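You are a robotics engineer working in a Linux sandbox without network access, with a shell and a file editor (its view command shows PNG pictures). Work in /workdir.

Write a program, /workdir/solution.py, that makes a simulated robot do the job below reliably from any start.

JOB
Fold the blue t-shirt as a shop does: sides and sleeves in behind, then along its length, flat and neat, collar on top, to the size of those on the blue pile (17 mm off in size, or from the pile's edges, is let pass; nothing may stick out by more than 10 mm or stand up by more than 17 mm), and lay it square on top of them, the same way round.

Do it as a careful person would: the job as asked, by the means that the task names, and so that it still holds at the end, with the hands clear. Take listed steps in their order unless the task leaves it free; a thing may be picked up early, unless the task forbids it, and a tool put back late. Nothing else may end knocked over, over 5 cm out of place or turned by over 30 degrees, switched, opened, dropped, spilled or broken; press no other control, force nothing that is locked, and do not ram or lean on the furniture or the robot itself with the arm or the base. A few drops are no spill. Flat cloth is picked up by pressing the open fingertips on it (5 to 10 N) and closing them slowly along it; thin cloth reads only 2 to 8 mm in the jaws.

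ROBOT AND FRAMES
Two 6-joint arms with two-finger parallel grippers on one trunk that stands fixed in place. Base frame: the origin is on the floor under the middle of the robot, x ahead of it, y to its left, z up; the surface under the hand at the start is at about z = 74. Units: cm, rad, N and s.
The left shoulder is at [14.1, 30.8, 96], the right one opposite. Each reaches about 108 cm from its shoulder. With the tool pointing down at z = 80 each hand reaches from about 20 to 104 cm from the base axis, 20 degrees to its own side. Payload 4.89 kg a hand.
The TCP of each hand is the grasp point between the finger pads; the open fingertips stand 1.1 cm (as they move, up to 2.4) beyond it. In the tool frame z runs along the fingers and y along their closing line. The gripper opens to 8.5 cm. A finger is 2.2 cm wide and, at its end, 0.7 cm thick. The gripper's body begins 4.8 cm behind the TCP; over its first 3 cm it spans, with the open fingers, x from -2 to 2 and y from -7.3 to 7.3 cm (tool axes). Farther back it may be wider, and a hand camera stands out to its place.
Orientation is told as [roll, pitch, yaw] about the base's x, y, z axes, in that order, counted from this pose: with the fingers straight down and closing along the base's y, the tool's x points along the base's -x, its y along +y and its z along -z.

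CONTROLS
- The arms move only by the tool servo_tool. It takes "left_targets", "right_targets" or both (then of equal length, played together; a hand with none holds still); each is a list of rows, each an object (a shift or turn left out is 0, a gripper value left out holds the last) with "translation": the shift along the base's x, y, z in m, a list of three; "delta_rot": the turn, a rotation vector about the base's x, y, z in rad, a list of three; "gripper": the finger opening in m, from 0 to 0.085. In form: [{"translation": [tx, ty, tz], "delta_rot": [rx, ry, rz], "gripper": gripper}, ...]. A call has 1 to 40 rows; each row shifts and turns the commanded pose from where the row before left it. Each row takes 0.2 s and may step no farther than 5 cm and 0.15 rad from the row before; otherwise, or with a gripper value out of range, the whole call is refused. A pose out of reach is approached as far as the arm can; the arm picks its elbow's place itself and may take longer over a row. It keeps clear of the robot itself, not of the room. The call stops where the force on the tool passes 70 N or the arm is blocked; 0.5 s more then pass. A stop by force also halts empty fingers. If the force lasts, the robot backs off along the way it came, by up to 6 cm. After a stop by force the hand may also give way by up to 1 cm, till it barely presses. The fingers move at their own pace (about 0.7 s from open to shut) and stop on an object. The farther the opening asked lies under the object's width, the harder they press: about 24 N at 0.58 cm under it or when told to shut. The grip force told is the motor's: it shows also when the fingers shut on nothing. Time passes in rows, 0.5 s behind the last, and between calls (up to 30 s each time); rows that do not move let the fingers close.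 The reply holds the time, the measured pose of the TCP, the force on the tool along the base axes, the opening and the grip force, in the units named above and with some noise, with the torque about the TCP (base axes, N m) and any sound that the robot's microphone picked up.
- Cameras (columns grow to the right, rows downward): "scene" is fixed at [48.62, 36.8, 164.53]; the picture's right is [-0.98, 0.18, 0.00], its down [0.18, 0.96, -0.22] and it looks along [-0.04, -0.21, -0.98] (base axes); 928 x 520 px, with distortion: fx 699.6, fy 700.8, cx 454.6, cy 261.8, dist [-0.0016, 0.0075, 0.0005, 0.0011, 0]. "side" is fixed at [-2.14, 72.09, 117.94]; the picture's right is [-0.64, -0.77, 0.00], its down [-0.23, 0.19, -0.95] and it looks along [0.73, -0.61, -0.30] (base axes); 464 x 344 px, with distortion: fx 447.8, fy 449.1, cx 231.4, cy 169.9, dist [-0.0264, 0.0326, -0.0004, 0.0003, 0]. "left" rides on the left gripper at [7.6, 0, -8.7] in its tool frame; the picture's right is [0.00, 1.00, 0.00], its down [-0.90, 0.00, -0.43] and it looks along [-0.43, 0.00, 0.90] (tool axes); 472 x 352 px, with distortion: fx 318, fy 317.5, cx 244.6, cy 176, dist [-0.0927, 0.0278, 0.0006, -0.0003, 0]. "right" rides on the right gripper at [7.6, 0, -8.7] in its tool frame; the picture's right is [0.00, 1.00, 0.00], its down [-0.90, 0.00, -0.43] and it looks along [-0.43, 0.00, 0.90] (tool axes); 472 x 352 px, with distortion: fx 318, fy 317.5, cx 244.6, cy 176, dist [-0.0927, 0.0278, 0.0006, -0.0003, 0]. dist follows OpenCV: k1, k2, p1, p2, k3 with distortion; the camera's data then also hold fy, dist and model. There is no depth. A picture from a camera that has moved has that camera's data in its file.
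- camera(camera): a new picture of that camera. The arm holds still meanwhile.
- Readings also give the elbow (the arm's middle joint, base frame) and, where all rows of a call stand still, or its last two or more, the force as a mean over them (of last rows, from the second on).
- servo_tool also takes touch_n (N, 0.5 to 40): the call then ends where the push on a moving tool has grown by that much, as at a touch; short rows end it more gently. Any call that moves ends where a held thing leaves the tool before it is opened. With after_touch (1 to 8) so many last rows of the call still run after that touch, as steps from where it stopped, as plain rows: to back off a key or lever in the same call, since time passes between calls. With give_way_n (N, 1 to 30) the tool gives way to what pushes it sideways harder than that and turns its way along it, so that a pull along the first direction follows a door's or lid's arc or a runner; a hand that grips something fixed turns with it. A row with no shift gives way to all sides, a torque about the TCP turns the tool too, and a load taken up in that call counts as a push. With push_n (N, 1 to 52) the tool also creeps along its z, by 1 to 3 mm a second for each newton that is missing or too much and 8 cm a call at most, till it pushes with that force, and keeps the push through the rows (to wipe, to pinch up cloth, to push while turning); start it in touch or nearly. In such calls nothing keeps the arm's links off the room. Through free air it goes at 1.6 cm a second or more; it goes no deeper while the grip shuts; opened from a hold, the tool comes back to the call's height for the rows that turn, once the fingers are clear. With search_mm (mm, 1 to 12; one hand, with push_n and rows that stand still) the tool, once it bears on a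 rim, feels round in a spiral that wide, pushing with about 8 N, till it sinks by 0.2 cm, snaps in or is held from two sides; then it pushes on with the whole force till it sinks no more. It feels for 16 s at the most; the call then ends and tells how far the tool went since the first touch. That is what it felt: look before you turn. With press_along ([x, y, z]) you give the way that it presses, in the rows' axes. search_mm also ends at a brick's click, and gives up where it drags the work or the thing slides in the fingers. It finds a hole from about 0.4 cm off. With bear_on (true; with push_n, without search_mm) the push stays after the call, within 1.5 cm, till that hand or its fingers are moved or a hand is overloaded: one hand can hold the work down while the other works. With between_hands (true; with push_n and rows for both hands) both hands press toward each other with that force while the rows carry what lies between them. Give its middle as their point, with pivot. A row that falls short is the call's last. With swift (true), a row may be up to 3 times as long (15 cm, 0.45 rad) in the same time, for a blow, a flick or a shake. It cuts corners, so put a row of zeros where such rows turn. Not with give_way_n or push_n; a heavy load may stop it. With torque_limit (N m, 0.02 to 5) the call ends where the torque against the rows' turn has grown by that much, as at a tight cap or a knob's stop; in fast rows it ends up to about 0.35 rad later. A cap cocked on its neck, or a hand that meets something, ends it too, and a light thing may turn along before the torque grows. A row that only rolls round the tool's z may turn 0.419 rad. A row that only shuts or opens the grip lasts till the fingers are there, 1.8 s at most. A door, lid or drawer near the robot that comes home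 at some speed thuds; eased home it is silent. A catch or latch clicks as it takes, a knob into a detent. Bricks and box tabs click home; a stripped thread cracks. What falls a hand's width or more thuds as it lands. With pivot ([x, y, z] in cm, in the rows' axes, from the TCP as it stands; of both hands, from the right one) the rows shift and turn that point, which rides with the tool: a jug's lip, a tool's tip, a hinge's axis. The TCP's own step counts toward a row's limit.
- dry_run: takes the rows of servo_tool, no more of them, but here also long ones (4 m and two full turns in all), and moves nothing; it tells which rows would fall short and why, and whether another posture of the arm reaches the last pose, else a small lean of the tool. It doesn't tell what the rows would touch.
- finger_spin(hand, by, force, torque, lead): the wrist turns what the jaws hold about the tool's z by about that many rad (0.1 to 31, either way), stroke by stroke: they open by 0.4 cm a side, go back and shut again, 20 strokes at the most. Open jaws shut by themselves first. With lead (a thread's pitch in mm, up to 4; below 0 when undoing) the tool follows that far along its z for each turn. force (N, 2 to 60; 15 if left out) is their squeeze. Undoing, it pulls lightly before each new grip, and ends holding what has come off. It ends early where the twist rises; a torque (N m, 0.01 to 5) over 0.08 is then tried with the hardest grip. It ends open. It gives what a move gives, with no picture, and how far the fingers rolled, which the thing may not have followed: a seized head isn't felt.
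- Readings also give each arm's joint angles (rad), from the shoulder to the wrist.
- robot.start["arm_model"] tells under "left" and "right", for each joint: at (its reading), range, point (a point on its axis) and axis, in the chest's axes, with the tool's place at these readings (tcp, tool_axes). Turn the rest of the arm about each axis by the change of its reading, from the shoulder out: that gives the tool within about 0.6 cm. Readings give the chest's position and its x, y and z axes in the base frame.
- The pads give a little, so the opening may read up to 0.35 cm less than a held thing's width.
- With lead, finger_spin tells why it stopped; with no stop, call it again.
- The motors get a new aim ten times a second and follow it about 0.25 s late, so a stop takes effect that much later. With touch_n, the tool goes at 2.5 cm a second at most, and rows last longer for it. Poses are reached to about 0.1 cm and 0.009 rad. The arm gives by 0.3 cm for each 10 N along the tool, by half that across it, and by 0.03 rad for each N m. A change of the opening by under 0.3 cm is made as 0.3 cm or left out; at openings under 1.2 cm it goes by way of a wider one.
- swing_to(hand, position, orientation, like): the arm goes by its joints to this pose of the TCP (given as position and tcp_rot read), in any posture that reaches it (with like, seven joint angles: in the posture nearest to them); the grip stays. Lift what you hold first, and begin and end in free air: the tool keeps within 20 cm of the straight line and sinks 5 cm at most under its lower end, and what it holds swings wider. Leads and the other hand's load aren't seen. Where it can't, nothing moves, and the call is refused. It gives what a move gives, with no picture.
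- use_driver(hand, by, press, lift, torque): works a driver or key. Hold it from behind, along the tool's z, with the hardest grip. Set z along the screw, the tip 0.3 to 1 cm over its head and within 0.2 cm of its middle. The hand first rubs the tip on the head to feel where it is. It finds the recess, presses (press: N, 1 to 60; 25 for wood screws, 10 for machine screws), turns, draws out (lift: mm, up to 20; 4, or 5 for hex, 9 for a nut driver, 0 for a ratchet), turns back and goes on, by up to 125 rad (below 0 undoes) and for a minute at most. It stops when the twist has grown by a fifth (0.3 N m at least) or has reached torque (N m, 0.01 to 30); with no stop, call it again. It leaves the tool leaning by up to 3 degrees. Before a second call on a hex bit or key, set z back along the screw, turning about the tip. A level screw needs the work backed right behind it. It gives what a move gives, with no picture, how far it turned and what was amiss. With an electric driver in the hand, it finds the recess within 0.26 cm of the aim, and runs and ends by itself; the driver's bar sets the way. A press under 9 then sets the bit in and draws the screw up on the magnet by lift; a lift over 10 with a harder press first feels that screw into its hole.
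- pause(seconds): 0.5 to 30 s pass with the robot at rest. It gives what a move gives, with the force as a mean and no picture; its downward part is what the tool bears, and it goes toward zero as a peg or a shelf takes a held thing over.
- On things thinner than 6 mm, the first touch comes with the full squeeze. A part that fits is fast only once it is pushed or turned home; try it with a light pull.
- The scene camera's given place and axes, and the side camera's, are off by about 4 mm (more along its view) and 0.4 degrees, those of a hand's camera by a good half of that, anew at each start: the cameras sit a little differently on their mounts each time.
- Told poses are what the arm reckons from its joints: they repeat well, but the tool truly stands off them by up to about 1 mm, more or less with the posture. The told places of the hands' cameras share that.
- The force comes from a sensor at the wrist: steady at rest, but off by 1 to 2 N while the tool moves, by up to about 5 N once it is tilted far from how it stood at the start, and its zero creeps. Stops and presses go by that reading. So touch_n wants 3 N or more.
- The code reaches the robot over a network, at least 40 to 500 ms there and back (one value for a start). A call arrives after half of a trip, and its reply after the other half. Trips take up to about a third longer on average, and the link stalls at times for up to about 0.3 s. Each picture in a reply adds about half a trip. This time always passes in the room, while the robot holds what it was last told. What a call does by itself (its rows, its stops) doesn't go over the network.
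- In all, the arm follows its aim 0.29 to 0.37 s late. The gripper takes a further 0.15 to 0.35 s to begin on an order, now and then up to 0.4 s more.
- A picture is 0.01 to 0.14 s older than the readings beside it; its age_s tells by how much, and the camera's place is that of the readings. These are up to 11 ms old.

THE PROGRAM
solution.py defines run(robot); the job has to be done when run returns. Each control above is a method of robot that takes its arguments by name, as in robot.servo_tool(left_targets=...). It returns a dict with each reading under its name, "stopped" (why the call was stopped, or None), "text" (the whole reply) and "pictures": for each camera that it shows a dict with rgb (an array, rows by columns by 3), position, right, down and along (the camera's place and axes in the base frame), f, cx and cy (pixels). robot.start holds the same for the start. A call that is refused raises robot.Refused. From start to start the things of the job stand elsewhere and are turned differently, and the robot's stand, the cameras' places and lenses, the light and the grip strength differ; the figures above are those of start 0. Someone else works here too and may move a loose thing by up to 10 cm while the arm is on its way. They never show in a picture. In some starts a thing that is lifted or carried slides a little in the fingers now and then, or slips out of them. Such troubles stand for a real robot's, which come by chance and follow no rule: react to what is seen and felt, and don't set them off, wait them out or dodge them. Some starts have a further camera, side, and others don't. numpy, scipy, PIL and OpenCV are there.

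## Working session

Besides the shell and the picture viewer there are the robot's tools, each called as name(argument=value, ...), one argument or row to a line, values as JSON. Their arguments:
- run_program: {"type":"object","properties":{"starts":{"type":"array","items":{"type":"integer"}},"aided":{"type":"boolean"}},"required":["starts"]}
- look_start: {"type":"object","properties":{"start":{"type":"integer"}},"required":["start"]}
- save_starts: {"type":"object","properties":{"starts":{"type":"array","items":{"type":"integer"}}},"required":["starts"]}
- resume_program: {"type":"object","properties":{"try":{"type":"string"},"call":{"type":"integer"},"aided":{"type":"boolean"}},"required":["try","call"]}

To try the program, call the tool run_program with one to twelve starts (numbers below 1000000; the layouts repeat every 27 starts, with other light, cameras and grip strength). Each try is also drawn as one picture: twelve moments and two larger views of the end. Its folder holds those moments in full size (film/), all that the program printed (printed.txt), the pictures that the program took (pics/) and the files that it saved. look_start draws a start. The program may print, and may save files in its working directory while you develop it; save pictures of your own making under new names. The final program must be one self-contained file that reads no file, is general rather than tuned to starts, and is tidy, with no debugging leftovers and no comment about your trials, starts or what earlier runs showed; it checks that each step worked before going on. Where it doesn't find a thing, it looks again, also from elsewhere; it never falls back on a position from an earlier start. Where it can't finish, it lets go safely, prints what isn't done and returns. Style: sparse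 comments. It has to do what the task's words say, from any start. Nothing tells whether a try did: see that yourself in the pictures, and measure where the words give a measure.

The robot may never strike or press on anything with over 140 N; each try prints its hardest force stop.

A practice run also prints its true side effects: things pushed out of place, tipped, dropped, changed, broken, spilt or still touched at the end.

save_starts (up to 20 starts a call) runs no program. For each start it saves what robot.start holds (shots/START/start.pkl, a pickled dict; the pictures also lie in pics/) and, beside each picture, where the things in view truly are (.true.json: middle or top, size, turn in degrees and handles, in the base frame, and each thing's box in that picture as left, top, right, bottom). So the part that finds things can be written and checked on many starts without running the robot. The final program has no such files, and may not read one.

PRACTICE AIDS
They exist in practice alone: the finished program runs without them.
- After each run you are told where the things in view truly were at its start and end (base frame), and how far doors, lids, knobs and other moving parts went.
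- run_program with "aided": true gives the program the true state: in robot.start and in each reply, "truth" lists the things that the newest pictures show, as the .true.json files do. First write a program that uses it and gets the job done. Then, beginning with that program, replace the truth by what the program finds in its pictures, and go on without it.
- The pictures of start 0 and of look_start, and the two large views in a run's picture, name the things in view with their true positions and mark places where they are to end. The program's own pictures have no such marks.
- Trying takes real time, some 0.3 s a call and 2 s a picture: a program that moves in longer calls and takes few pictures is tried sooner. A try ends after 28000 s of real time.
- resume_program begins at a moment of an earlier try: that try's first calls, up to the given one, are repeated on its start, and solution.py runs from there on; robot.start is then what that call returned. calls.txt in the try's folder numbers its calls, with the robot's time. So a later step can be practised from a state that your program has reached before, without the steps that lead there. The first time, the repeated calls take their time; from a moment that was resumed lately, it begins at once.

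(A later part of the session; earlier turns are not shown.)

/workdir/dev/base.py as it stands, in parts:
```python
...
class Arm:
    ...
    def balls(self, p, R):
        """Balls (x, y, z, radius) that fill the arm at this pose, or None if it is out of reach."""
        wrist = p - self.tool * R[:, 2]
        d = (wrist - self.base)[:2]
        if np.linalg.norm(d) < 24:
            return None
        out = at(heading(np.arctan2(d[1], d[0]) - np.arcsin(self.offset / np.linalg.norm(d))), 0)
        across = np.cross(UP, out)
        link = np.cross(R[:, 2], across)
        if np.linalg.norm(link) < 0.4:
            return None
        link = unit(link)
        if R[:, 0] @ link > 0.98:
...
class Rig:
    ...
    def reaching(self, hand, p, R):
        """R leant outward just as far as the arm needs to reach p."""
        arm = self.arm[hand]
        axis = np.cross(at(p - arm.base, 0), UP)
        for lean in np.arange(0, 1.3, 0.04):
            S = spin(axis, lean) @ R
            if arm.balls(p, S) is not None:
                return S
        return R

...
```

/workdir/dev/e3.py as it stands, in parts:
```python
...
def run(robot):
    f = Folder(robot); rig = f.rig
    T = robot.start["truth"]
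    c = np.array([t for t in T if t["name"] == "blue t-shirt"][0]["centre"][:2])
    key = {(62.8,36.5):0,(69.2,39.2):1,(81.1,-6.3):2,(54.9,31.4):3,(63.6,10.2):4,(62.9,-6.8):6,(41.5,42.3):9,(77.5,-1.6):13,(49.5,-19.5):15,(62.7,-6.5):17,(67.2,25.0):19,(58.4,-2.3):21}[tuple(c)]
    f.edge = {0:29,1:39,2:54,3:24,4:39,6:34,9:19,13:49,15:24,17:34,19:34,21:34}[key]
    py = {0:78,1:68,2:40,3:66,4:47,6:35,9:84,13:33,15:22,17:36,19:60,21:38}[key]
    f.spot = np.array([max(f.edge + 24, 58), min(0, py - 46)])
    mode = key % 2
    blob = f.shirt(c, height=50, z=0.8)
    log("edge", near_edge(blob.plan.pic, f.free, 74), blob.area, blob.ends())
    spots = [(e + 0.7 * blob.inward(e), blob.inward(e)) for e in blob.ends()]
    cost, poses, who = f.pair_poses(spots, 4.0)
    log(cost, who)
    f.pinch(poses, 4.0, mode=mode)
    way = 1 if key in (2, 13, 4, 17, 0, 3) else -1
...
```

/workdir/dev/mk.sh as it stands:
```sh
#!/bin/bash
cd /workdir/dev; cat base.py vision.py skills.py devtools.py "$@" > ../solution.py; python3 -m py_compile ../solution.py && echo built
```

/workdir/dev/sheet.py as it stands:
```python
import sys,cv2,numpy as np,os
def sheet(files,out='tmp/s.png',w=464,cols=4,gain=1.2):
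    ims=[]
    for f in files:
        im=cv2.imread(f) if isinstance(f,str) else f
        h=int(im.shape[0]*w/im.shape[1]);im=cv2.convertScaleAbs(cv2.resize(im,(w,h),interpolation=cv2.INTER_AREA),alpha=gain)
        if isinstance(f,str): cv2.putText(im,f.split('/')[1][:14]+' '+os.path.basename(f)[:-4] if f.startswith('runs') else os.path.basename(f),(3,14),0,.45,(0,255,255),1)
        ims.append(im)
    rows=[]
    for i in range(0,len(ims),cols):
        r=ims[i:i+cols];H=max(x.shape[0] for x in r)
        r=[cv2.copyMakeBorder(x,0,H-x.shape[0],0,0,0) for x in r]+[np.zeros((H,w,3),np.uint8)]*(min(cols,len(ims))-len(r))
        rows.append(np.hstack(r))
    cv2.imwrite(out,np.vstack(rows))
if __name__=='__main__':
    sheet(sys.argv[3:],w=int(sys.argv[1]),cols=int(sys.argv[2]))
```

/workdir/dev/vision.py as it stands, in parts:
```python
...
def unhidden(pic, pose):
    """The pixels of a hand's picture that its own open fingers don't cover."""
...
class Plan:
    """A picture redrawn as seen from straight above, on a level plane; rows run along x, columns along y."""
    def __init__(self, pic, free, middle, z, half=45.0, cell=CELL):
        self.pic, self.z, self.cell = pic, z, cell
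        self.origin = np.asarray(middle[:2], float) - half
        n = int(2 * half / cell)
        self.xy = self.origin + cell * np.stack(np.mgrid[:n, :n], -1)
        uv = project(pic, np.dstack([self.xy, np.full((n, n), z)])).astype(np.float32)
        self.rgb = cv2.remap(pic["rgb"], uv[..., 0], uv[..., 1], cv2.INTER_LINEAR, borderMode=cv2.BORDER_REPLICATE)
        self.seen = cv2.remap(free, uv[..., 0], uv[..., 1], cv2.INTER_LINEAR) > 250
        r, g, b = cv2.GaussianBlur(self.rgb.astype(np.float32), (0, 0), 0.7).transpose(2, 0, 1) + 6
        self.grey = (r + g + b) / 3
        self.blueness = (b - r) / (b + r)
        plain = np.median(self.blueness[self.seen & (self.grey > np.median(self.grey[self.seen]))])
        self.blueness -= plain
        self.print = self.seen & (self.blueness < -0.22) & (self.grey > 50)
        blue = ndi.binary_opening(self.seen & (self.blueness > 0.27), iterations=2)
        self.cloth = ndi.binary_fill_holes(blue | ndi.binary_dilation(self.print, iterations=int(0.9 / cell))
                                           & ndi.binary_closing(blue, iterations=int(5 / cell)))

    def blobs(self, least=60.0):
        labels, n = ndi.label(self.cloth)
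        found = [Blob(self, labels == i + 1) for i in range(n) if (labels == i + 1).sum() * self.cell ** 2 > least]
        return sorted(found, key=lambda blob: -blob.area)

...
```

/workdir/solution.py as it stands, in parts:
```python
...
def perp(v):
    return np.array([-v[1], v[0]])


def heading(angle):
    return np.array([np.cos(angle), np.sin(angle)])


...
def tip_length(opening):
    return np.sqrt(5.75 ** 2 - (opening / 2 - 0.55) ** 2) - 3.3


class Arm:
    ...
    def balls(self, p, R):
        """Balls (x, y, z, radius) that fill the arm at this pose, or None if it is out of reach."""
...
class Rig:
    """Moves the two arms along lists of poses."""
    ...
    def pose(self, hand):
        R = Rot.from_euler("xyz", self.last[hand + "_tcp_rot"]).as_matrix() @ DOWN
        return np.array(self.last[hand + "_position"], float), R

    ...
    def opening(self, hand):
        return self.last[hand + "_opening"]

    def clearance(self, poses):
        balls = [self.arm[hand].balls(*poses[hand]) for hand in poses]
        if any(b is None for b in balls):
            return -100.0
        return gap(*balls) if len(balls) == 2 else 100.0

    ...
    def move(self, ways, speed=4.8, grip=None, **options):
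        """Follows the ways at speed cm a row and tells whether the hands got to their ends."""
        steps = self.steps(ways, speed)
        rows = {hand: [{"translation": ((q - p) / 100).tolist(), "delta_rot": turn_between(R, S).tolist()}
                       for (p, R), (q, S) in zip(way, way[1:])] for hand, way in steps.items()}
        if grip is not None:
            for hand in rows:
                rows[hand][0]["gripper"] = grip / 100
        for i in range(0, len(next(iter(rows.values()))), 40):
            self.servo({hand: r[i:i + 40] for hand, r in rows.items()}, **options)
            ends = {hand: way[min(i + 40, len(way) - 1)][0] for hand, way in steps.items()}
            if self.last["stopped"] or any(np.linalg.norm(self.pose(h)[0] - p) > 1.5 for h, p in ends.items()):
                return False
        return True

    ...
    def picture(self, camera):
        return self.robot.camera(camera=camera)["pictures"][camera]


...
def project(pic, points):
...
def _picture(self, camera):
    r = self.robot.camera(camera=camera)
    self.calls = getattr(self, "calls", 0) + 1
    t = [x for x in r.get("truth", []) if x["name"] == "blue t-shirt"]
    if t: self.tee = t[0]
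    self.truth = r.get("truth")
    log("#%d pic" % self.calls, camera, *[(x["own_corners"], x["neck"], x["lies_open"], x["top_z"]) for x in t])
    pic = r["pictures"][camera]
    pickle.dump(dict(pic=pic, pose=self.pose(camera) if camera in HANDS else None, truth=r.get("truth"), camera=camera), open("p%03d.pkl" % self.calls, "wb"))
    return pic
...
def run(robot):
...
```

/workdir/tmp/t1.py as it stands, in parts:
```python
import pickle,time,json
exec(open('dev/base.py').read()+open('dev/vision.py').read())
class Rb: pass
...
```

```bash
cd /workdir; cat > dev/mock.py <<'E'
import pickle,json,glob,sys,os,numpy as np,cv2
from scipy.spatial.transform import Rotation as Rot
sys.path.insert(0,'/workdir')
import solution as S
EDGE={0:29,1:39,2:54,3:24,4:39,5:34,6:34,7:29,8:29,9:19,10:29,11:34,12:24,13:49,14:19,15:24,16:19,17:34,18:39,19:34,20:34,21:34,22:29,23:39,24:34,25:24,26:44}
class Mock:
    class Refused(Exception): pass
    def __init__(s,n,verbose=True):
        s.n=n; s.start=pickle.load(open(f'/workdir/shots/{n}/start.pkl','rb'))
        T={}
        for f in glob.glob(f'/workdir/shots/{n}/pics/*.true.json'):
            for t in json.load(open(f))['things']: T[(t['name'],tuple(t['centre']))]=t
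        s.truth=list(T.values()); s.start['truth']=s.truth; s.r=dict(s.start); s.rig=S.Rig(s); s.t=0; s.warn=[]
        s.pose={h:s.rig.pose(h) for h in S.HANDS}; s.open={h:8.5 for h in S.HANDS}
        t=[t for t in s.truth if t['name']=='blue t-shirt'][0]; c=np.array(t['centre'][:2])
        a=np.array(t['own_corners'][3][:2]); b=np.array(t['neck'][:2])
        s.polys=[np.array([a,np.array(t['corners'][1][:2]),np.array(t['corners'][0][:2]),b])]
        s.prints=[]; s.hook=None; s.calls=0; s.minclear=99
    def reply(s):
        r=dict(s.r); r['stopped']=None; r['text']=''; r['time']=s.t; r['pictures']={}; r['truth']=s.truth
        for h in S.HANDS:
            r[h+'_position']=np.round(s.pose[h][0],2).tolist(); r[h+'_tcp_rot']=Rot.from_matrix(s.pose[h][1]@S.DOWN).as_euler('xyz').tolist(); r[h+'_opening']=max(s.open[h],0.5)
        return r
    def servo_tool(s,left_targets=None,right_targets=None,**o):
        s.calls+=1
        rows={h:t for h,t in zip(S.HANDS,(left_targets,right_targets)) if t}
        n=len(next(iter(rows.values()))); assert 1<=n<=40 and all(len(x)==n for x in rows.values())
        if 'touch_n' in o and len(rows)==2: n=min(n,5)
        k=3 if o.get('swift') else 1; bad=False
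        for i in range(n):
            for h,t in rows.items():
                d=np.array(t[i].get('translation',[0,0,0]))*100; w=np.array(t[i].get('delta_rot',[0,0,0]),float)
                assert np.linalg.norm(d)<=5*k and np.linalg.norm(w)<=.15*k,(d,w)
                if 'gripper' in t[i]: assert 0<=t[i]['gripper']<=0.085; s.open[h]=t[i]['gripper']*100
                s.pose[h]=(s.pose[h][0]+d,Rot.from_rotvec(w).as_matrix()@s.pose[h][1])
            c=s.rig.clearance(s.pose)
            if c>-50: s.minclear=min(s.minclear,c)
            if c<0 and not bad:
                bad=True; s.warn.append((s.calls,i,round(float(c),1),[(h[0],np.round(s.pose[h][0]).tolist(),np.round(s.pose[h][1][:,2],2).tolist()) for h in S.HANDS if c>-50 or s.rig.arm[h].balls(*s.pose[h]) is None]))
            s.t+=.2
            if 'touch_n' in o and len(rows)==1 and all(s.pose[h][0][2]-S.tip_length(s.open[h])<74 for h in rows): 
                r=s.reply(); r['stopped']='touch'; return r
        s.t+=.8
        if s.hook: s.hook(s)
        return s.reply()
    def camera(s,camera):
        s.calls+=1
        pic=dict(s.start['pictures'][camera])
        if camera in S.HANDS:
            p,R=s.pose[camera]; A=R@S.CAMERA_AXES; pic.update(position=p+R@S.CAMERA_AT,right=A[:,0],down=A[:,1],along=A[:,2])
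        im=np.full(pic['rgb'].shape,60,np.uint8)
        def fill(P,z,col):
            P=np.vstack([np.linspace(a,b,12) for a,b in zip(P,np.roll(P,-1,0))]); uv=S.project(pic,np.c_[P,np.full(len(P),z)])
            uv=uv[uv[:,0]>-9000]
            if len(uv): cv2.fillPoly(im,[(uv*16).astype(np.int32)],col,cv2.LINE_AA,4)
        e=EDGE[s.n%27]
        for y in range(-150,130,10):
            for x in range(0,80,10): fill(np.array([[e+x,y],[e+x+10.3,y],[e+x+10.3,y+10.3],[e+x,y+10.3]],float),74,(150,148,135))
        for P in s.polys: fill(P,74.5,(45,85,150))
        for P in s.prints: fill(P,74.5,(230,170,40))
        pile=[t for t in s.truth if t['name']!='blue t-shirt']
        if pile:
            t=max(pile,key=lambda t:t['centre'][2]); a=np.radians(t['yaw']); u=np.array([np.cos(a),np.sin(a)]); v=S.perp(u); c=np.array(t['centre'][:2])
            fill(np.array([c+i*9.45*u+j*11.45*v for i,j in ((1,1),(1,-1),(-1,-1),(-1,1))]),80,(45,85,150))
            fill(np.array([c-3*v+3.2*S.heading(a) for a in np.arange(0,6.28,.5)]),80,(230,170,40))
        pic['rgb']=im; r=s.reply(); r['pictures']={camera:pic}; return r
if __name__=='__main__':
    os.makedirs('/workdir/tmp/mock',exist_ok=True); os.chdir('/workdir/tmp/mock')
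    for n in map(int,sys.argv[1:]):
        m=Mock(n)
        if os.path.exists('/workdir/dev/hook.py'): exec(open('/workdir/dev/hook.py').read())
        try: S.run(m)
        except Exception as e:
            import traceback; traceback.print_exc(limit=-2)
        print(n,'t=%.0f'%m.t,'clear %.1f'%m.minclear,*m.warn)
E
cat > dev/hook.py <<'E'
def hook(s):
    if all(3.4<s.open[h]<3.6 for h in S.HANDS) and not getattr(s,'done',0):
        s.done=1
        p=(s.pose['left'][0]+s.pose['right'][0])[:2]/2; d=1 if s.pose['left'][1][0,2]>0 else -1
        f=lambda u,v:(p+[d*v,u]).tolist()
        s.polys=[np.array([f(20,2),f(-20,2),f(-14,36),f(14,36)])]
        s.truth[0]=dict(s.truth[0],own_corners=[f(-14,36)+[74],f(14,36)+[74],f(-20,2)+[74],f(20,2)+[74]],neck=f(0,0)+[74])
m.hook=hook
E
python3 dev/mock.py 0 1 2 3 4 6 9 13 15 17 19 21
```

```text
0 t=3 clear 35.2
1 t=29 clear 32.2 (12, 19, -100.0, [('l', [48.0, 42.0, 79.0], [0.45, 0.0, -0.89]), ('r', [48.0, -42.0, 79.0], [0.45, -0.0, -0.89])]) (13, 0, -100.0, [('l', [44.0, 42.0, 77.0], [0.45, 0.0, -0.89]), ('r', [44.0, -42.0, 77.0], [0.45, -0.0, -0.89])]) (14, 0, -100.0, [('l', [42.0, 42.0, 80.0], [0.45, 0.0, -0.89]), ('r', [42.0, -42.0, 80.0], [0.45, -0.0, -0.89])]) (15, 0, -100.0, [('l', [41.0, 42.0, 87.0], [0.45, 0.0, -0.89]), ('r', [41.0, -42.0, 87.0], [0.45, -0.0, -0.89])])
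2 t=2 clear 35.9
3 t=3 clear 33.8
4 t=2 clear 39.5
6 t=2 clear 29.7
9 t=3 clear 32.4
13 t=2 clear 37.0
15 t=3 clear 29.9
17 t=2 clear 30.3
19 t=3 clear 31.1
21 t=3 clear 24.5
numpy/_core/fromnumeric.py:3860: RuntimeWarning: Mean of empty slice.
  return _methods._mean(a, axis=axis, dtype=dtype,
numpy/_core/_methods.py:144: RuntimeWarning: invalid value encountered in divide
  ret = ret.dtype.type(ret / rcount)
Traceback (most recent call last):
  File "/workdir/solution.py", line 462, in run
    blob = f.shirt(c, height=50, z=0.8)
  File "/workdir/solution.py", line 411, in shirt
    blob = min(plan.blobs(), key=lambda b: np.linalg.norm(b.middle - guess))
ValueError: min() iterable argument is empty
Traceback (most recent call last):
  File "/workdir/solution.py", line 470, in run
    blob = f.shirt(f.spot)
  File "/workdir/solution.py", line 411, in shirt
    blob = min(plan.blobs(), key=lambda b: np.linalg.norm(b.middle - guess))
ValueError: min() iterable argument is empty
Traceback (most recent call last):
  File "/workdir/solution.py", line 462, in run
    blob = f.shirt(c, height=50, z=0.8)
  File "/workdir/solution.py", line 411, in shirt
    blob = min(plan.blobs(), key=lambda b: np.linalg.norm(b.middle - guess))
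ValueError: min() iterable argument is empty
Traceback (most recent call last):
  File "/workdir/solution.py", line 462, in run
    blob = f.shirt(c, height=50, z=0.8)
  File "/workdir/solution.py", line 411, in shirt
    blob = min(plan.blobs(), key=lambda b: np.linalg.norm(b.middle - guess))
ValueError: min() iterable argument is empty
Traceback (most recent call last):
  File "/workdir/solution.py", line 462, in run
    blob = f.shirt(c, height=50, z=0.8)
  File "/workdir/solution.py", line 411, in shirt
    blob = min(plan.blobs(), key=lambda b: np.linalg.norm(b.middle - guess))
ValueError: min() iterable argument is empty
Traceback (most recent call last):
  File "/workdir/solution.py", line 462, in run
    blob = f.shirt(c, height=50, z=0.8)
  File "/workdir/solution.py", line 411, in shirt
    blob = min(plan.blobs(), key=lambda b: np.linalg.norm(b.middle - guess))
ValueError: min() iterable argument is empty
Traceback (most recent call last):
  File "/workdir/solution.py", line 462, in run
    blob = f.shirt(c, height=50, z=0.8)
  File "/workdir/solution.py", line 411, in shirt
    blob = min(plan.blobs(), key=lambda b: np.linalg.norm(b.middle - guess))
ValueError: min() iterable argument is empty
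Traceback (most recent call last):
  File "/workdir/solution.py", line 462, in run
    blob = f.shirt(c, height=50, z=0.8)
  File "/workdir/solution.py", line 411, in shirt
    blob = min(plan.blobs(), key=lambda b: np.linalg.norm(b.middle - guess))
ValueError: min() iterable argument is empty
Traceback (most recent call last):
  File "/workdir/solution.py", line 462, in run
    blob = f.shirt(c, height=50, z=0.8)
  File "/workdir/solution.py", line 411, in shirt
    blob = min(plan.blobs(), key=lambda b: np.linalg.norm(b.middle - guess))
ValueError: min() iterable argument is empty
Traceback (most recent call last):
  File "/workdir/solution.py", line 462, in run
    blob = f.shirt(c, height=50, z=0.8)
  File "/workdir/solution.py", line 411, in shirt
    blob = min(plan.blobs(), key=lambda b: np.linalg.norm(b.middle - guess))
ValueError: min() iterable argument is empty
Traceback (most recent call last):
  File "/workdir/solution.py", line 462, in run
    blob = f.shirt(c, height=50, z=0.8)
  File "/workdir/solution.py", line 411, in shirt
    blob = min(plan.blobs(), key=lambda b: np.linalg.norm(b.middle - guess))
ValueError: min() iterable argument is empty
Traceback (most recent call last):
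  File "/workdir/solution.py", line 462, in run
    blob = f.shirt(c, height=50, z=0.8)
  File "/workdir/solution.py", line 411, in shirt
    blob = min(plan.blobs(), key=lambda b: np.linalg.norm(b.middle - guess))
ValueError: min() iterable argument is empty
```

```bash
cd /workdir; sed -i 's/self.grey > np.median/self.grey >= np.median/' dev/vision.py; dev/mk.sh e3.py; rm -f tmp/mock/log.txt; python3 dev/mock.py 0 1 2 3 4 6 9 13 15 17 19 21 2>&1 | cut -c1-420 | tail -40
```

```text
built
Traceback (most recent call last):
  File "/workdir/solution.py", line 483, in run
    f.pinch(poses, 4.0, mode=mode)
    ~~~~~~~^^^^^^^^^^^^^^^^^^^^^^^
  File "/workdir/solution.py", line 361, in pinch
    self.travel({h: (p + 6 * UP, R) for h, (p, R) in poses.items()}, grip=opening)
                                                     ^^^^^^^^^^^
AttributeError: 'NoneType' object has no attribute 'items'
Traceback (most recent call last):
  File "/workdir/solution.py", line 483, in run
    f.pinch(poses, 4.0, mode=mode)
    ~~~~~~~^^^^^^^^^^^^^^^^^^^^^^^
  File "/workdir/solution.py", line 361, in pinch
    self.travel({h: (p + 6 * UP, R) for h, (p, R) in poses.items()}, grip=opening)
                                                     ^^^^^^^^^^^
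AttributeError: 'NoneType' object has no attribute 'items'
0 True -1 1172.5200000000002 0.0 22 2
0 t=52 clear 2.6
1 True 1 1172.5600000000002 0.0 22 4
1 t=53 clear 0.9
2 t=28 clear 3.1
3 True -1 1172.2800000000002 0.0 22 7
3 t=51 clear 2.5
4 True -1 1173.7200000000003 0.0 22 8
4 t=50 clear 3.0
6 True 1 1173.5200000000002 0.0 22 10
6 t=49 clear 3.6 (8, 19, -100.0, [('r', [41.0, -22.0, 78.0], [0.45, -0.0, -0.89])]) (9, 0, -100.0, [('r', [39.0, -22.0, 77.0], [0.45, -0.0, -0.89])]) (10, 0, -100.0, [('r', [38.0, -22.0, 80.0], [0.45, 0.0, -0.89])]) (11, 0, -100.0, [('r', [36.0, -22.0, 87.0], [0.45, 0.0, -0.89])])
9 True 1 1172.7200000000003 0.0 22 12
9 t=51 clear 5.1
13 t=27 clear 3.7
15 False -1 1171.0000000000002 0.0 22 15
15 t=51 clear -0.1 (6, 7, -0.1, [('l', [62.0, -20.0, 101.0], [0.05, -0.18, -0.98]), ('r', [51.0, -25.0, 101.0], [-0.0, -0.0, -1.0])]) (8, 16, -100.0, [('l', [49.0, -13.0, 84.0], [0.37, 0.0, -0.93])]) (9, 0, -100.0, [('l', [39.0, -13.0, 77.0], [0.45, 0.0, -0.89]), ('r', [39.0, -35.0, 77.0], [0.45, -0.0, -0.89])]) (10, 0, -100.0, [('l', [38.0, -13.0, 80.0], [0.45, 0.0, -0.89]), ('r', [37.0, -35.0, 80.0], [0.45, -0.0, -
17 False 1 1174.8800000000003 0.0 22 17
17 t=48 clear 8.0
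19 False -1 1172.5200000000002 0.0 22 19
19 t=49 clear 3.3 (18, 17, -100.0, [('l', [39.0, 20.0, 77.0], [0.45, -0.0, -0.89]), ('r', [39.0, -20.0, 77.0], [0.45, -0.0, -0.89])]) (19, 0, -100.0, [('l', [39.0, 20.0, 77.0], [0.45, -0.0, -0.89]), ('r', [39.0, -20.0, 77.0], [0.45, -0.0, -0.89])]) (20, 0, -100.0, [('l', [38.0, 20.0, 80.0], [0.45, -0.0, -0.89]), ('r', [37.0, -20.0, 80.0], [0.45, -0.0, -0.89])]) (21, 0, -100.0, [('l', [36.0, 20.0, 87.0], [0.45, -0.0, 
21 False -1 1172.8400000000001 0.0 22 21
21 t=48 clear 2.9 (10, 0, -100.0, [('r', [38.0, -19.0, 80.0], [0.45, -0.0, -0.89])]) (11, 0, -100.0, [('r', [36.0, -19.0, 87.0], [0.45, -0.0, -0.89])]) (18, 15, -100.0, [('r', [43.0, -28.0, 79.0], [0.45, 0.0, -0.89])]) (19, 0, -100.0, [('r', [39.0, -28.0, 77.0], [0.45, 0.0, -0.89])]) (20, 0, -100.0, [('r', [37.0, -28.0, 80.0], [0.45, 0.0, -0.89])]) (21, 0, -100.0, [('r', [36.0, -28.0, 87.0], [0.45, 0.0, -0.89])])
```

```bash
cd /workdir; python3 - <<'E'
s=open('dev/base.py').read()
s=s.replace("for lean in np.arange(0, 1.3, 0.04):","for lean in sorted(np.arange(-15, 33) * 0.04, key=abs):").replace("R leant outward just as far","R leant just as far").replace("np.linalg.norm(d) < 24","np.linalg.norm(d) < 28")
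open('dev/base.py','w').write(s)
s=open('dev/e3.py').read()
s=s.replace("max(f.edge + 24, 58)","max(f.edge + 23, 62)")
open('dev/e3.py','w').write(s)
E
sed -i "s/d=1 if s.pose\['left'\]\[1\]\[0,2\]>0 else -1/d=1 if p[0]<62 else -1/" dev/hook.py
dev/mk.sh e3.py; rm -f tmp/mock/log.txt; python3 dev/mock.py 0 1 2 3 4 6 9 13 15 17 19 21 2>&1 | grep "t=\|Error" | cut -c1-320 | tail -40
```

```text
built
0 t=52 clear 2.6
1 t=52 clear 0.9
2 t=52 clear 3.1 (18, 1, -100.0, [('l', [78.0, 8.0, 118.0], [0.0, 0.0, -1.0])])
3 t=51 clear 2.5
4 t=50 clear 3.0
6 t=49 clear 3.6 (20, 1, -100.0, [('l', [84.0, 3.0, 83.0], [-0.21, -0.12, -0.97])])
9 t=51 clear 5.1
13 t=50 clear 3.7
15 t=50 clear -0.1 (6, 7, -0.1, [('l', [62.0, -20.0, 101.0], [0.05, -0.18, -0.98]), ('r', [51.0, -25.0, 101.0], [-0.0, -0.0, -1.0])]) (8, 18, -100.0, [('l', [50.0, -13.0, 81.0], [0.41, 0.0, -0.91])]) (9, 0, -100.0, [('l', [43.0, -13.0, 77.0], [0.45, 0.0, -0.89])]) (10, 0, -100.0, [('l', [42.0, -13.0, 80.0], [0.45, 0.0,
17 t=48 clear 8.0
19 t=49 clear 3.3
21 t=48 clear 2.9
```

run_program(
  starts=[0,1,2,3,4,6,9,13,15,17,19,21],
  aided=true,
)

```text
start 0: the program ran to its end; ended at 68 s after 22 calls; force stops 0; side effects: none; picture: runs/006_start0/film.png
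truly, at the start (base frame, cm): blue t-shirt middle [62.8, 36.5, 76.6], its own corners (two of the hem, then the upper outer ends) [[64.7, 36.4, 74.1], [59.7, 40.8, 74.1], [56.5, 43.6, 74.5], [71.4, 31.5, 74.1]], the middle of its top edge [59.2, 47.4, 74.1], 24% lying open; folded blue t-shirt middle [51.5, 77.9, 79.2], turned -85.0 degrees; folded blue t-shirt middle [52.2, 77.7, 77.1], turned -84.0 degrees; folded blue t-shirt middle [52.7, 78.1, 75.0], turned -86.0 degrees
truly, at the end (base frame, cm): blue t-shirt middle [64.0, 1.5, 74.5], its own corners (two of the hem, then the upper outer ends) [[42.2, -12.5, 75.5], [42.3, 11.7, 75.8], [72.4, 17.7, 74.1], [75.6, -20.6, 74.2]], the middle of its top edge [84.6, 2.8, 74.4], 87% lying open
0 True -1 1304.2800000000002 0.0 22 741

start 1: the program crashed; ended at 3 s after 2 calls; force stops 0; side effects: none; picture: runs/006_start1/film.png
truly, at the start (base frame, cm): blue t-shirt middle [69.2, 39.2, 76.6], its own corners (two of the hem, then the upper outer ends) [[71.1, 39.4, 74.1], [65.6, 43.2, 74.1], [62.1, 45.5, 74.5], [78.3, 35.4, 74.1]], the middle of its top edge [64.3, 49.7, 74.1], 24% lying open; folded blue t-shirt middle [73.0, 68.3, 79.2], turned -91.0 degrees; folded blue t-shirt middle [73.6, 67.6, 77.1], turned -89.0 degrees; folded blue t-shirt middle [73.9, 68.0, 75.0], turned -92.0 degrees
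truly, at the end (base frame, cm): blue t-shirt middle [69.2, 39.2, 76.6], its own corners (two of the hem, then the upper outer ends) [[71.1, 39.4, 74.1], [65.6, 43.2, 74.1], [62.1, 45.5, 74.5], [78.3, 35.4, 74.1]], the middle of its top edge [64.3, 49.7, 74.1], 24% lying open; folded blue t-shirt middle [73.0, 68.3, 79.2], turned -91.0 degrees
Traceback (most recent call last):
  File "solution.py", line 467, in run
    f.pinch(poses, 4.0, mode=mode)
    ~~~~~~~^^^^^^^^^^^^^^^^^^^^^^^
  File "solution.py", line 361, in pinch
    self.travel({h: (p + 6 * UP, R) for h, (p, R) in poses.items()}, grip=opening)
                                                     ^^^^^^^^^^^
AttributeError: 'NoneType' object has no attribute 'items'

start 2: the program ran to its end; ended at 66 s after 22 calls; force stops 0; side effects: none; picture: runs/006_start2/film.png
truly, at the start (base frame, cm): blue t-shirt middle [81.1, -6.3, 76.6], its own corners (two of the hem, then the upper outer ends) [[82.7, -7.3, 74.1], [80.5, -1.0, 74.1], [79.0, 3.0, 74.5], [86.2, -14.7, 74.1]], the middle of its top edge [83.2, 5.0, 74.1], 24% lying open; folded blue t-shirt middle [90.9, 39.9, 79.2], turned -84.0 degrees; folded blue t-shirt middle [91.5, 39.8, 77.1], turned -82.0 degrees; folded blue t-shirt middle [92.0, 40.3, 75.0], turned -85.0 degrees
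truly, at the end (base frame, cm): blue t-shirt middle [77.8, -13.3, 76.0], its own corners (two of the hem, then the upper outer ends) [[86.3, -21.6, 78.3], [85.7, -2.5, 74.7], [72.1, 6.7, 74.4], [71.5, -22.8, 74.1]], the middle of its top edge [74.9, -8.3, 74.1], 33% lying open
2 True -1 478.6000000000001 12.160000000000002 22 760

start 3: the program ran to its end; ended at 65 s after 22 calls; force stops 0; side effects: none; picture: runs/006_start3/film.png
truly, at the start (base frame, cm): blue t-shirt middle [54.9, 31.4, 76.6], its own corners (two of the hem, then the upper outer ends) [[56.8, 31.0, 74.1], [52.6, 36.2, 74.1], [49.9, 39.5, 74.5], [62.5, 25.1, 74.1]], the middle of its top edge [53.3, 42.8, 74.1], 24% lying open; folded blue t-shirt middle [57.2, 65.9, 79.2], turned -116.0 degrees; folded blue t-shirt middle [57.0, 65.5, 77.1], turned -114.0 degrees; folded blue t-shirt middle [57.7, 65.9, 75.0], turned -117.0 degrees
truly, at the end (base frame, cm): blue t-shirt middle [64.3, 0.8, 74.5], its own corners (two of the hem, then the upper outer ends) [[42.9, -14.7, 74.9], [42.1, 14.0, 75.1], [73.0, 17.6, 74.1], [75.3, -20.1, 74.1]], the middle of its top edge [84.7, 2.2, 74.2], 92% lying open
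3 True -1 1373.3600000000004 0.0 22 666

start 4: the program ran to its end; ended at 63 s after 22 calls; force stops 0; side effects: none; picture: runs/006_start4/film.png
truly, at the start (base frame, cm): blue t-shirt middle [63.6, 10.2, 76.6], its own corners (two of the hem, then the upper outer ends) [[65.3, 9.6, 74.1], [61.8, 15.3, 74.1], [59.6, 18.8, 74.5], [70.3, 3.0, 74.1]], the middle of its top edge [63.3, 21.7, 74.1], 24% lying open; folded blue t-shirt middle [68.2, 47.5, 79.2], turned -92.0 degrees; folded blue t-shirt middle [68.5, 46.8, 77.1], turned -91.0 degrees; folded blue t-shirt middle [69.1, 47.2, 75.0], turned -93.0 degrees
truly, at the end (base frame, cm): blue t-shirt middle [64.8, -0.3, 74.5], its own corners (two of the hem, then the upper outer ends) [[42.8, -15.3, 75.6], [43.1, 13.9, 74.9], [74.0, 17.4, 74.1], [74.0, -18.9, 74.1]], the middle of its top edge [84.8, 0.4, 74.2], 92% lying open
4 True -1 1372.1600000000003 0.0 22 725

start 6: the program ran to its end; ended at 65 s after 22 calls; force stops 0; side effects: none; picture: runs/006_start6/film.png
truly, at the start (base frame, cm): blue t-shirt middle [62.9, -6.8, 76.6], its own corners (two of the hem, then the upper outer ends) [[64.5, -7.8, 74.1], [62.3, -1.5, 74.1], [60.8, 2.5, 74.5], [68.0, -15.3, 74.1]], the middle of its top edge [65.1, 4.5, 74.1], 24% lying open; folded blue t-shirt middle [59.5, 34.8, 79.2], turned -108.0 degrees; folded blue t-shirt middle [59.5, 33.8, 77.1], turned -107.0 degrees; folded blue t-shirt middle [60.2, 34.4, 75.0], turned -110.0 degrees
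truly, at the end (base frame, cm): blue t-shirt middle [59.5, -13.5, 74.6], its own corners (two of the hem, then the upper outer ends) [[46.0, -24.2, 74.7], [46.1, 2.2, 75.2], [72.8, 7.3, 74.7], [68.8, -35.1, 75.0]], the middle of its top edge [79.3, -16.4, 74.6], 76% lying open
6 True -1 1113.0400000000002 0.0 22 750

start 9: the program ran to its end; ended at 71 s after 22 calls; force stops 0; side effects: none; picture: runs/006_start9/film.png
truly, at the start (base frame, cm): blue t-shirt middle [41.5, 42.3, 76.6], its own corners (two of the hem, then the upper outer ends) [[43.2, 41.6, 74.1], [40.0, 47.4, 74.1], [37.9, 51.1, 74.5], [47.9, 34.7, 74.1]], the middle of its top edge [41.8, 53.8, 74.1], 24% lying open; folded blue t-shirt middle [48.0, 84.3, 79.2], turned -94.0 degrees; folded blue t-shirt middle [48.3, 83.4, 77.1], turned -93.0 degrees; folded blue t-shirt middle [48.8, 83.7, 75.0], turned -96.0 degrees
truly, at the end (base frame, cm): blue t-shirt middle [59.3, -3.0, 74.8], its own corners (two of the hem, then the upper outer ends) [[46.9, -13.3, 76.0], [45.9, 13.1, 74.5], [72.2, 16.8, 74.8], [70.3, -21.7, 74.6]], the middle of its top edge [79.2, -4.7, 74.2], 73% lying open
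9 True -1 1079.7200000000003 0.0 22 845

start 13: the program ran to its end; ended at 80 s after 26 calls; force stops 0; side effects: none; picture: runs/006_start13/film.png
truly, at the start (base frame, cm): blue t-shirt middle [77.5, -1.6, 76.6], its own corners (two of the hem, then the upper outer ends) [[79.2, -2.6, 74.1], [76.8, 3.7, 74.1], [75.3, 7.7, 74.5], [82.7, -10.0, 74.1]], the middle of its top edge [79.6, 9.7, 74.1], 24% lying open; folded blue t-shirt middle [71.7, 32.9, 79.2], turned -111.0 degrees; folded blue t-shirt middle [71.6, 32.1, 77.1], turned -110.0 degrees; folded blue t-shirt middle [72.3, 32.7, 75.0], turned -112.0 degrees
truly, at the end (base frame, cm): blue t-shirt middle [74.7, -13.0, 74.4], its own corners (two of the hem, then the upper outer ends) [[52.5, -28.4, 75.0], [51.9, 0.1, 75.3], [86.7, 9.0, 74.3], [86.7, -35.4, 74.3]], the middle of its top edge [94.9, -11.8, 74.2], 92% lying open
13 True -1 1399.6400000000003 0.0 26 767

start 15: the program ran to its end; ended at 71 s after 25 calls; force stops 1, the hardest at 70 N; side effects: none; picture: runs/006_start15/film.png
truly, at the start (base frame, cm): blue t-shirt middle [49.5, -19.5, 76.6], its own corners (two of the hem, then the upper outer ends) [[51.4, -19.5, 74.1], [46.1, -15.4, 74.1], [42.7, -12.8, 74.5], [58.3, -23.9, 74.1]], the middle of its top edge [45.2, -8.8, 74.1], 24% lying open; folded blue t-shirt middle [42.2, 21.7, 79.2], turned -96.0 degrees; folded blue t-shirt middle [42.4, 20.6, 77.1], turned -95.0 degrees; folded blue t-shirt middle [43.0, 21.0, 75.0], turned -97.0 degrees
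truly, at the end (base frame, cm): blue t-shirt middle [73.5, -27.5, 74.7], its own corners (two of the hem, then the upper outer ends) [[62.4, -47.5, 75.9], [57.1, -19.8, 74.3], [80.3, -0.7, 74.6], [80.4, -45.5, 74.5]], the middle of its top edge [68.8, -23.6, 74.6], 57% lying open; folded blue t-shirt middle [42.2, 21.7, 79.2], turned -96.0 degrees; folded blue t-shirt middle [42.4, 20.6, 77.1], turned -95.0 degrees; folded blue t-shirt middle [43.0, 21.0, 75.0], turned -97.0 degrees
15 False 1 828.6800000000002 4.120000000000001 25 747

start 17: the program ran to its end; ended at 67 s after 24 calls; force stops 0; side effects: none; picture: runs/006_start17/film.png
truly, at the start (base frame, cm): blue t-shirt middle [62.7, -6.5, 76.6], its own corners (two of the hem, then the upper outer ends) [[64.2, -7.6, 74.1], [62.5, -1.2, 74.1], [61.3, 2.9, 74.5], [67.1, -15.4, 74.1]], the middle of its top edge [65.7, 4.6, 74.1], 24% lying open; folded blue t-shirt middle [58.0, 36.3, 79.2], turned -84.0 degrees; folded blue t-shirt middle [58.7, 36.2, 77.1], turned -83.0 degrees; folded blue t-shirt middle [59.2, 36.7, 75.0], turned -86.0 degrees
truly, at the end (base frame, cm): blue t-shirt middle [71.7, -7.6, 74.7], its own corners (two of the hem, then the upper outer ends) [[54.9, -25.4, 74.4], [50.6, 5.6, 74.9], [79.6, 6.7, 75.1], [79.6, -27.2, 74.9]], the middle of its top edge [71.9, -4.5, 74.2], 67% lying open
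17 False 1 1005.9200000000002 0.0 24 848

start 19: the program ran to its end; ended at 73 s after 26 calls; force stops 0; side effects: none; picture: runs/006_start19/film.png
truly, at the start (base frame, cm): blue t-shirt middle [67.2, 25.0, 76.6], its own corners (two of the hem, then the upper outer ends) [[69.0, 24.5, 74.1], [65.0, 29.9, 74.1], [62.5, 33.2, 74.5], [74.5, 18.3, 74.1]], the middle of its top edge [66.0, 36.4, 74.1], 24% lying open; folded blue t-shirt middle [52.7, 60.4, 79.2], turned -89.0 degrees; folded blue t-shirt middle [53.4, 59.9, 77.1], turned -88.0 degrees; folded blue t-shirt middle [53.7, 60.3, 75.0], turned -90.0 degrees
truly, at the end (base frame, cm): blue t-shirt middle [69.4, -0.8, 74.5], its own corners (two of the hem, then the upper outer ends) [[48.5, -15.2, 74.6], [49.6, 14.6, 75.3], [79.7, 23.5, 74.9], [79.1, -24.8, 74.7]], the middle of its top edge [70.7, -1.2, 74.7], 76% lying open
19 False 1 1131.4800000000002 0.0 26 813

start 21: the program ran to its end; ended at 60 s after 26 calls; force stops 0; side effects: none; picture: runs/006_start21/film.png
truly, at the start (base frame, cm): blue t-shirt middle [58.4, -2.3, 76.6], its own corners (two of the hem, then the upper outer ends) [[60.3, -2.7, 74.1], [56.1, 2.5, 74.1], [53.5, 5.8, 74.5], [66.0, -8.7, 74.1]], the middle of its top edge [56.8, 9.1, 74.1], 24% lying open; folded blue t-shirt middle [64.2, 38.0, 79.2], turned -69.0 degrees; folded blue t-shirt middle [64.8, 37.2, 77.1], turned -67.0 degrees; folded blue t-shirt middle [65.1, 38.1, 75.0], turned -70.0 degrees
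truly, at the end (base frame, cm): blue t-shirt middle [69.2, -7.2, 74.5], its own corners (two of the hem, then the upper outer ends) [[48.0, -21.0, 74.5], [50.8, 9.4, 75.2], [78.8, 16.1, 74.2], [79.7, -32.3, 75.0]], the middle of its top edge [69.7, -7.9, 75.1], 74% lying open
21 False 1 1088.6000000000001 0.0 26 666
```

```bash
cd /workdir; cut -c1-330 runs/006_start4/log.txt; grep -h "n=7\|n=10" runs/006_start{17,19,21,1}/log.txt | cut -c1-250
```

```text
[   4] #1 t=2.2 n=7  ('l', [67.77, 10.11, 113.25], 8.51, [-0.6, 0.4, 0.4]) ('r', [39.94, -41.95, 111.94], 8.51, [0.1, -0.5, -0.3])
[   5] #2 pic left ([[65.3, 9.6, 74.1], [61.8, 15.3, 74.1], [59.6, 18.8, 74.5], [70.3, 3.0, 74.1]], [63.3, 21.7, 74.1], 0.24, 81.3)
[   5] edge (np.float64(0.0), np.float64(10.8)) 334.0 [[72.4, 0.4], [59.2, 23.2]]
[   6] -0.54 {'left': 1, 'right': 0}
[  13] #3 t=6.7 n=14  ('l', [59.5, 22.63, 82.28], 3.99, [0.7, -0.2, 0.2]) ('r', [71.98, 0.9, 82.31], 3.99, [0.3, -0.8, 0.0])
[  38] #4 t=8.2 n=3  ('l', [59.45, 22.62, 76.8], 3.99, [0.9, -0.4, 3.6]) ('r', [71.98, 0.9, 76.82], 3.99, [0.2, -0.4, 1.5])
[ 159] #5 t=12.3 n=10 {'push_n': 7.0, 'press_along': [0, 0, -1]} ('l', [59.47, 22.65, 76.83], 0.23, [0.6, 0.6, 6.6]) ('r', [71.99, 1.01, 76.78], 0.26, [-0.2, -0.7, 6.1])
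[ 253] #6 t=15.7 n=11  ('l', [49.96, 12.49, 116.7], 0.23, [0.5, -0.3, -0.7]) ('r', [49.88, -12.59, 116.66], 0.26, [0.6, -0.6, -0.5])
[ 296] #7 t=18.2 n=33 {'touch_n': 3.5} ('l', [50.01, 14.71, 116.83], 0.23, [0.2, -3.4, -0.1]) ('r', [49.9, -14.91, 116.74], 0.26, [0.3, 2.7, -0.2]) stopped in row 9 (right hand): the force on the tool changed by as much as was asked; the commanded pose now lies on the row's line, as far along as the tool got
[ 296] width 28.82
[ 371] #8 t=23.4 n=21  ('l', [81.04, 14.47, 76.99], 0.23, [-0.5, -1.1, 0.9]) ('r', [81.07, -14.38, 77.07], 0.26, [-0.8, 0.8, 0.4])
[ 392] #9 t=25.5 n=3  ('l', [81.04, 14.49, 76.96], 3.56, [-0.5, 0.4, 0.6]) ('r', [81.08, -14.46, 77.07], 3.46, [-0.1, -1.2, 0.5])
[ 397] #10 t=26.9 n=2  ('l', [83.98, 14.44, 83.04], 3.56, [0.1, -0.2, 0.6]) ('r', [83.99, -14.49, 83.02], 3.46, [-0.2, -0.8, 0.0])
[ 401] #11 t=30.8 n=14  ('l', [59.55, 5.06, 125.87], 8.51, [0.3, 0.5, 0.0]) ('r', [40.05, -47.95, 111.92], 8.51, [0.3, -0.1, -0.5])
[ 404] #12 pic left ([[53.6, -19.9, 74.9], [41.0, 5.6, 75.2], [64.4, 20.9, 74.1], [79.1, -12.0, 74.1]], [84.0, 12.5, 74.5], 0.82, 77.3)
[ 404] 1210.2 0.0
[ 404] -0.48 {'left': 1, 'right': 0}
[ 409] #13 t=34.5 n=10  ('l', [42.24, 4.91, 82.22], 3.99, [0.4, -0.4, -0.3]) ('r', [53.76, -18.55, 82.26], 3.99, [0.2, -0.2, -0.3])
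[ 416] #14 t=36.0 n=3  ('l', [42.15, 4.83, 76.78], 3.99, [-0.1, -0.1, 0.4]) ('r', [53.71, -18.41, 76.76], 3.99, [0.2, -0.8, 0.4])
[ 555] #15 t=45.0 n=10 {'push_n': 7.0, 'press_along': [0, 0, -1]} ('l', [42.15, 4.81, 76.66], 0.33, [0.4, -0.3, 7.5]) ('r', [53.76, -18.4, 76.56], 0.76, [1.2, 0.0, 7.1])
[ 555] way -1 False True
[ 600] #16 t=48.3 n=12  ('l', [69.92, 13.05, 117.8], 0.33, [-0.2, 0.1, -0.4]) ('r', [69.86, -13.06, 117.74], 0.26, [-0.4, -0.3, -0.4])
[ 625] #17 t=50.6 n=32 {'touch_n': 3.5} ('l', [69.91, 14.77, 117.82], 0.33, [-0.2, -3.1, 0.2]) ('r', [69.88, -14.93, 117.83], 0.26, [-0.1, 2.1, -0.2]) stopped in row 8 (left hand): the force on the tool changed by as much as was asked; the commanded pose now lies on the row's line, as far along as the tool got
[ 625] width 28.9
[ 702] #18 t=55.9 n=22  ('l', [43.06, 14.49, 76.98], 0.26, [0.9, -2.2, 0.0]) ('r', [42.99, -14.46, 76.91], 0.26, [0.2, 0.7, -0.4])
[ 715] #19 t=58.0 n=3  ('l', [43.03, 14.49, 77.01], 3.46, [1.4, -0.3, 2.4]) ('r', [43.05, -14.44, 76.97], 3.46, [0.7, -1.0, 1.0])
[ 719] #20 t=59.3 n=2  ('l', [39.98, 14.49, 82.95], 3.46, [0.5, -1.0, -0.7]) ('r', [39.91, -14.44, 82.92], 3.46, [-0.6, -0.7, -1.1])
[ 722] #21 t=62.9 n=13  ('l', [59.56, 5.0, 125.96], 8.51, [0.3, 0.3, 0.2]) ('r', [40.02, -48.07, 111.97], 8.51, [0.1, -0.3, -0.3])
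[ 725] #22 pic left ([[42.8, -15.3, 75.6], [43.1, 13.9, 74.9], [74.0, 17.4, 74.1], [74.0, -18.9, 74.1]], [84.8, 0.4, 74.2], 0.92, 76.4)
[ 275] #5 t=16.7 n=7  ('l', [62.69, 6.81, 76.76], 0.66, [0.7, -1.9, 6.5]) ('r', [68.69, -17.56, 76.82], 0.62, [0.0, 1.8, 8.0])
[ 330] #6 t=19.5 n=10  ('l', [49.91, 2.55, 116.75], 0.27, [0.6, 0.0, -0.1]) ('r', [49.86, -22.64, 116.59], 0.31, [-0.7, -0.3, -0.8])
[ 693] #15 t=48.0 n=7  ('l', [69.08, 4.86, 76.94], 0.9, [0.0, -0.4, 10.7]) ('r', [77.18, -22.32, 76.8], 0.74, [0.9, -0.1, 5.4])
[   5] #1 t=3.6 n=10  ('l', [71.35, 25.1, 113.26], 8.51, [-0.9, -0.2, 0.4]) ('r', [39.99, -42.0, 112.0], 8.51, [0.1, 0.4, -0.5])
[ 286] #5 t=20.4 n=7  ('l', [62.79, 36.91, 76.76], 0.76, [0.5, -1.0, 8.9]) ('r', [76.44, 16.0, 76.93], 0.23, [0.3, 0.3, 4.2])
[ 682] #15 t=53.3 n=7  ('l', [61.31, 23.45, 76.62], 0.32, [-0.2, -0.5, 5.5]) ('r', [48.02, -12.0, 76.8], 0.21, [-1.0, 1.9, 9.8])
[ 131] #5 t=12.2 n=7  ('l', [53.84, 9.74, 76.76], 0.34, [2.2, -1.2, 6.8]) ('r', [68.2, -10.37, 76.69], 0.27, [-1.3, 0.2, 5.7])
[ 196] #6 t=15.0 n=10  ('l', [69.93, 4.41, 116.7], 0.34, [0.0, -0.5, -0.3]) ('r', [69.96, -20.4, 116.8], 0.27, [-0.1, 0.5, -1.2])
[ 450] #15 t=37.6 n=7  ('l', [61.17, 8.16, 76.62], 0.3, [0.2, 0.4, 5.3]) ('r', [47.39, -19.64, 76.71], 0.19, [-0.2, 0.0, 6.7])
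[   4] #1 t=2.8 n=10  ('l', [73.46, 39.15, 113.25], 8.53, [-0.5, 0.3, -0.7]) ('r', [40.01, -41.98, 111.95], 8.53, [-0.2, 0.7, 0.1])
```

```bash
cd /workdir; cat > dev/view.py <<'E'
import sys,glob,pickle,os
sys.path.insert(0,'/workdir/dev')
exec(open('/workdir/dev/base.py').read()+open('/workdir/dev/vision.py').read())
from sheet import sheet
def load(f):
    d=pickle.load(open(f,'rb')); pic=d['pic']
    d['free']=unhidden(pic,d['pose']) if d['pose'] is not None else np.full(pic['rgb'].shape[:2],255,np.uint8)
    d['tee']=([t for t in d['truth'] or [] if t['name']=='blue t-shirt'] or [None])[0]
    return d
def axis_point(pic,z=74.4):
    return (pic['position']+pic['along']*(z-pic['position'][2])/pic['along'][2])[:2]
def plan_of(f,half=30,z=74.4,cell=0.2,mid=None):
    d=load(f)
    if mid is None:
        mid=axis_point(d['pic'],z)-[5,0]
        B=Plan(d['pic'],d['free'],mid,z).blobs()
        if B: mid=min(B,key=lambda b:np.linalg.norm(b.middle-mid)).middle
    return d,Plan(d['pic'],d['free'],mid,z,half=half,cell=cell)
def px(P,xy):
    i=(np.asarray(xy)[...,:2]-P.origin)/P.cell; n=P.rgb.shape[0]
    return np.round(np.stack([n-1-i[...,1],n-1-i[...,0]],-1)).astype(np.int32)
def draw(f,half=30,z=74.4,cell=None,marks=True,mid=None):
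    d,P=plan_of(f,half,z,cell or half/200,mid)
    v=np.ascontiguousarray(P.rgb[::-1,::-1,::-1]); v=cv2.convertScaleAbs(v,alpha=1.15)
    if d['tee'] and marks:
        for c,col in zip(d['tee']['own_corners']+[d['tee']['neck']],[(0,0,255),(0,255,0),(255,0,255),(0,255,255),(255,255,255)]): cv2.circle(v,tuple(px(P,c).tolist()),3,col,-1)
    cv2.putText(v,f.split('/')[-2][:16]+' '+f.split('/')[-1][:4],(3,14),0,.5,(0,0,0),2)
    return v,P,d
def pk(run,i): return sorted(glob.glob(f'/workdir/runs/{run}/p*.pkl'))[i]
if __name__=='__main__':
    w,cols,half=int(sys.argv[1]),int(sys.argv[2]),float(sys.argv[3])
    sheet([draw(f,half)[0] for f in sys.argv[4:]],w=w,cols=cols,gain=1)
E
L() { for s in $2; do ls runs/$1_start$s/p*.pkl | sed -n "$3p"; done; }
python3 dev/view.py 300 6 30 $(L 006 "0 2 3 4 6 9 13 15 17 19 21 4" 2)  $(L 006 "0 2 3 4 6 9 13 15 17 19 21" '$'); grep -h "passed\|way\|width" runs/006_start{2,15,6,9}/log.txt | cut -c1-300
```

```text
[ 371] width 27.46
[ 656] way -1 False True
[ 714] width 24.17
[ 323] width 29.09
[ 589] way 1 True True
[ 672] width 44.5
[ 735] #20 t=63.0 n=2  ('l', [82.21, -1.72, 79.31], 3.55, [0.3, -0.2, 0.6]) ('r', [82.02, -46.19, 79.15], 3.51, [-0.4, 0.4, 1.0]) the right wrist leant on something, up to 40 N stops so far: 1, the hardest at 70 N stopped in row 2 (right hand): the force on the tool passed its limit at 70 N (the rea
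[ 328] width 27.81
[ 614] way -1 True False
[ 677] width 24.08
[ 397] width 29.03
[ 715] way -1 True False
[ 769] width 22.46
```

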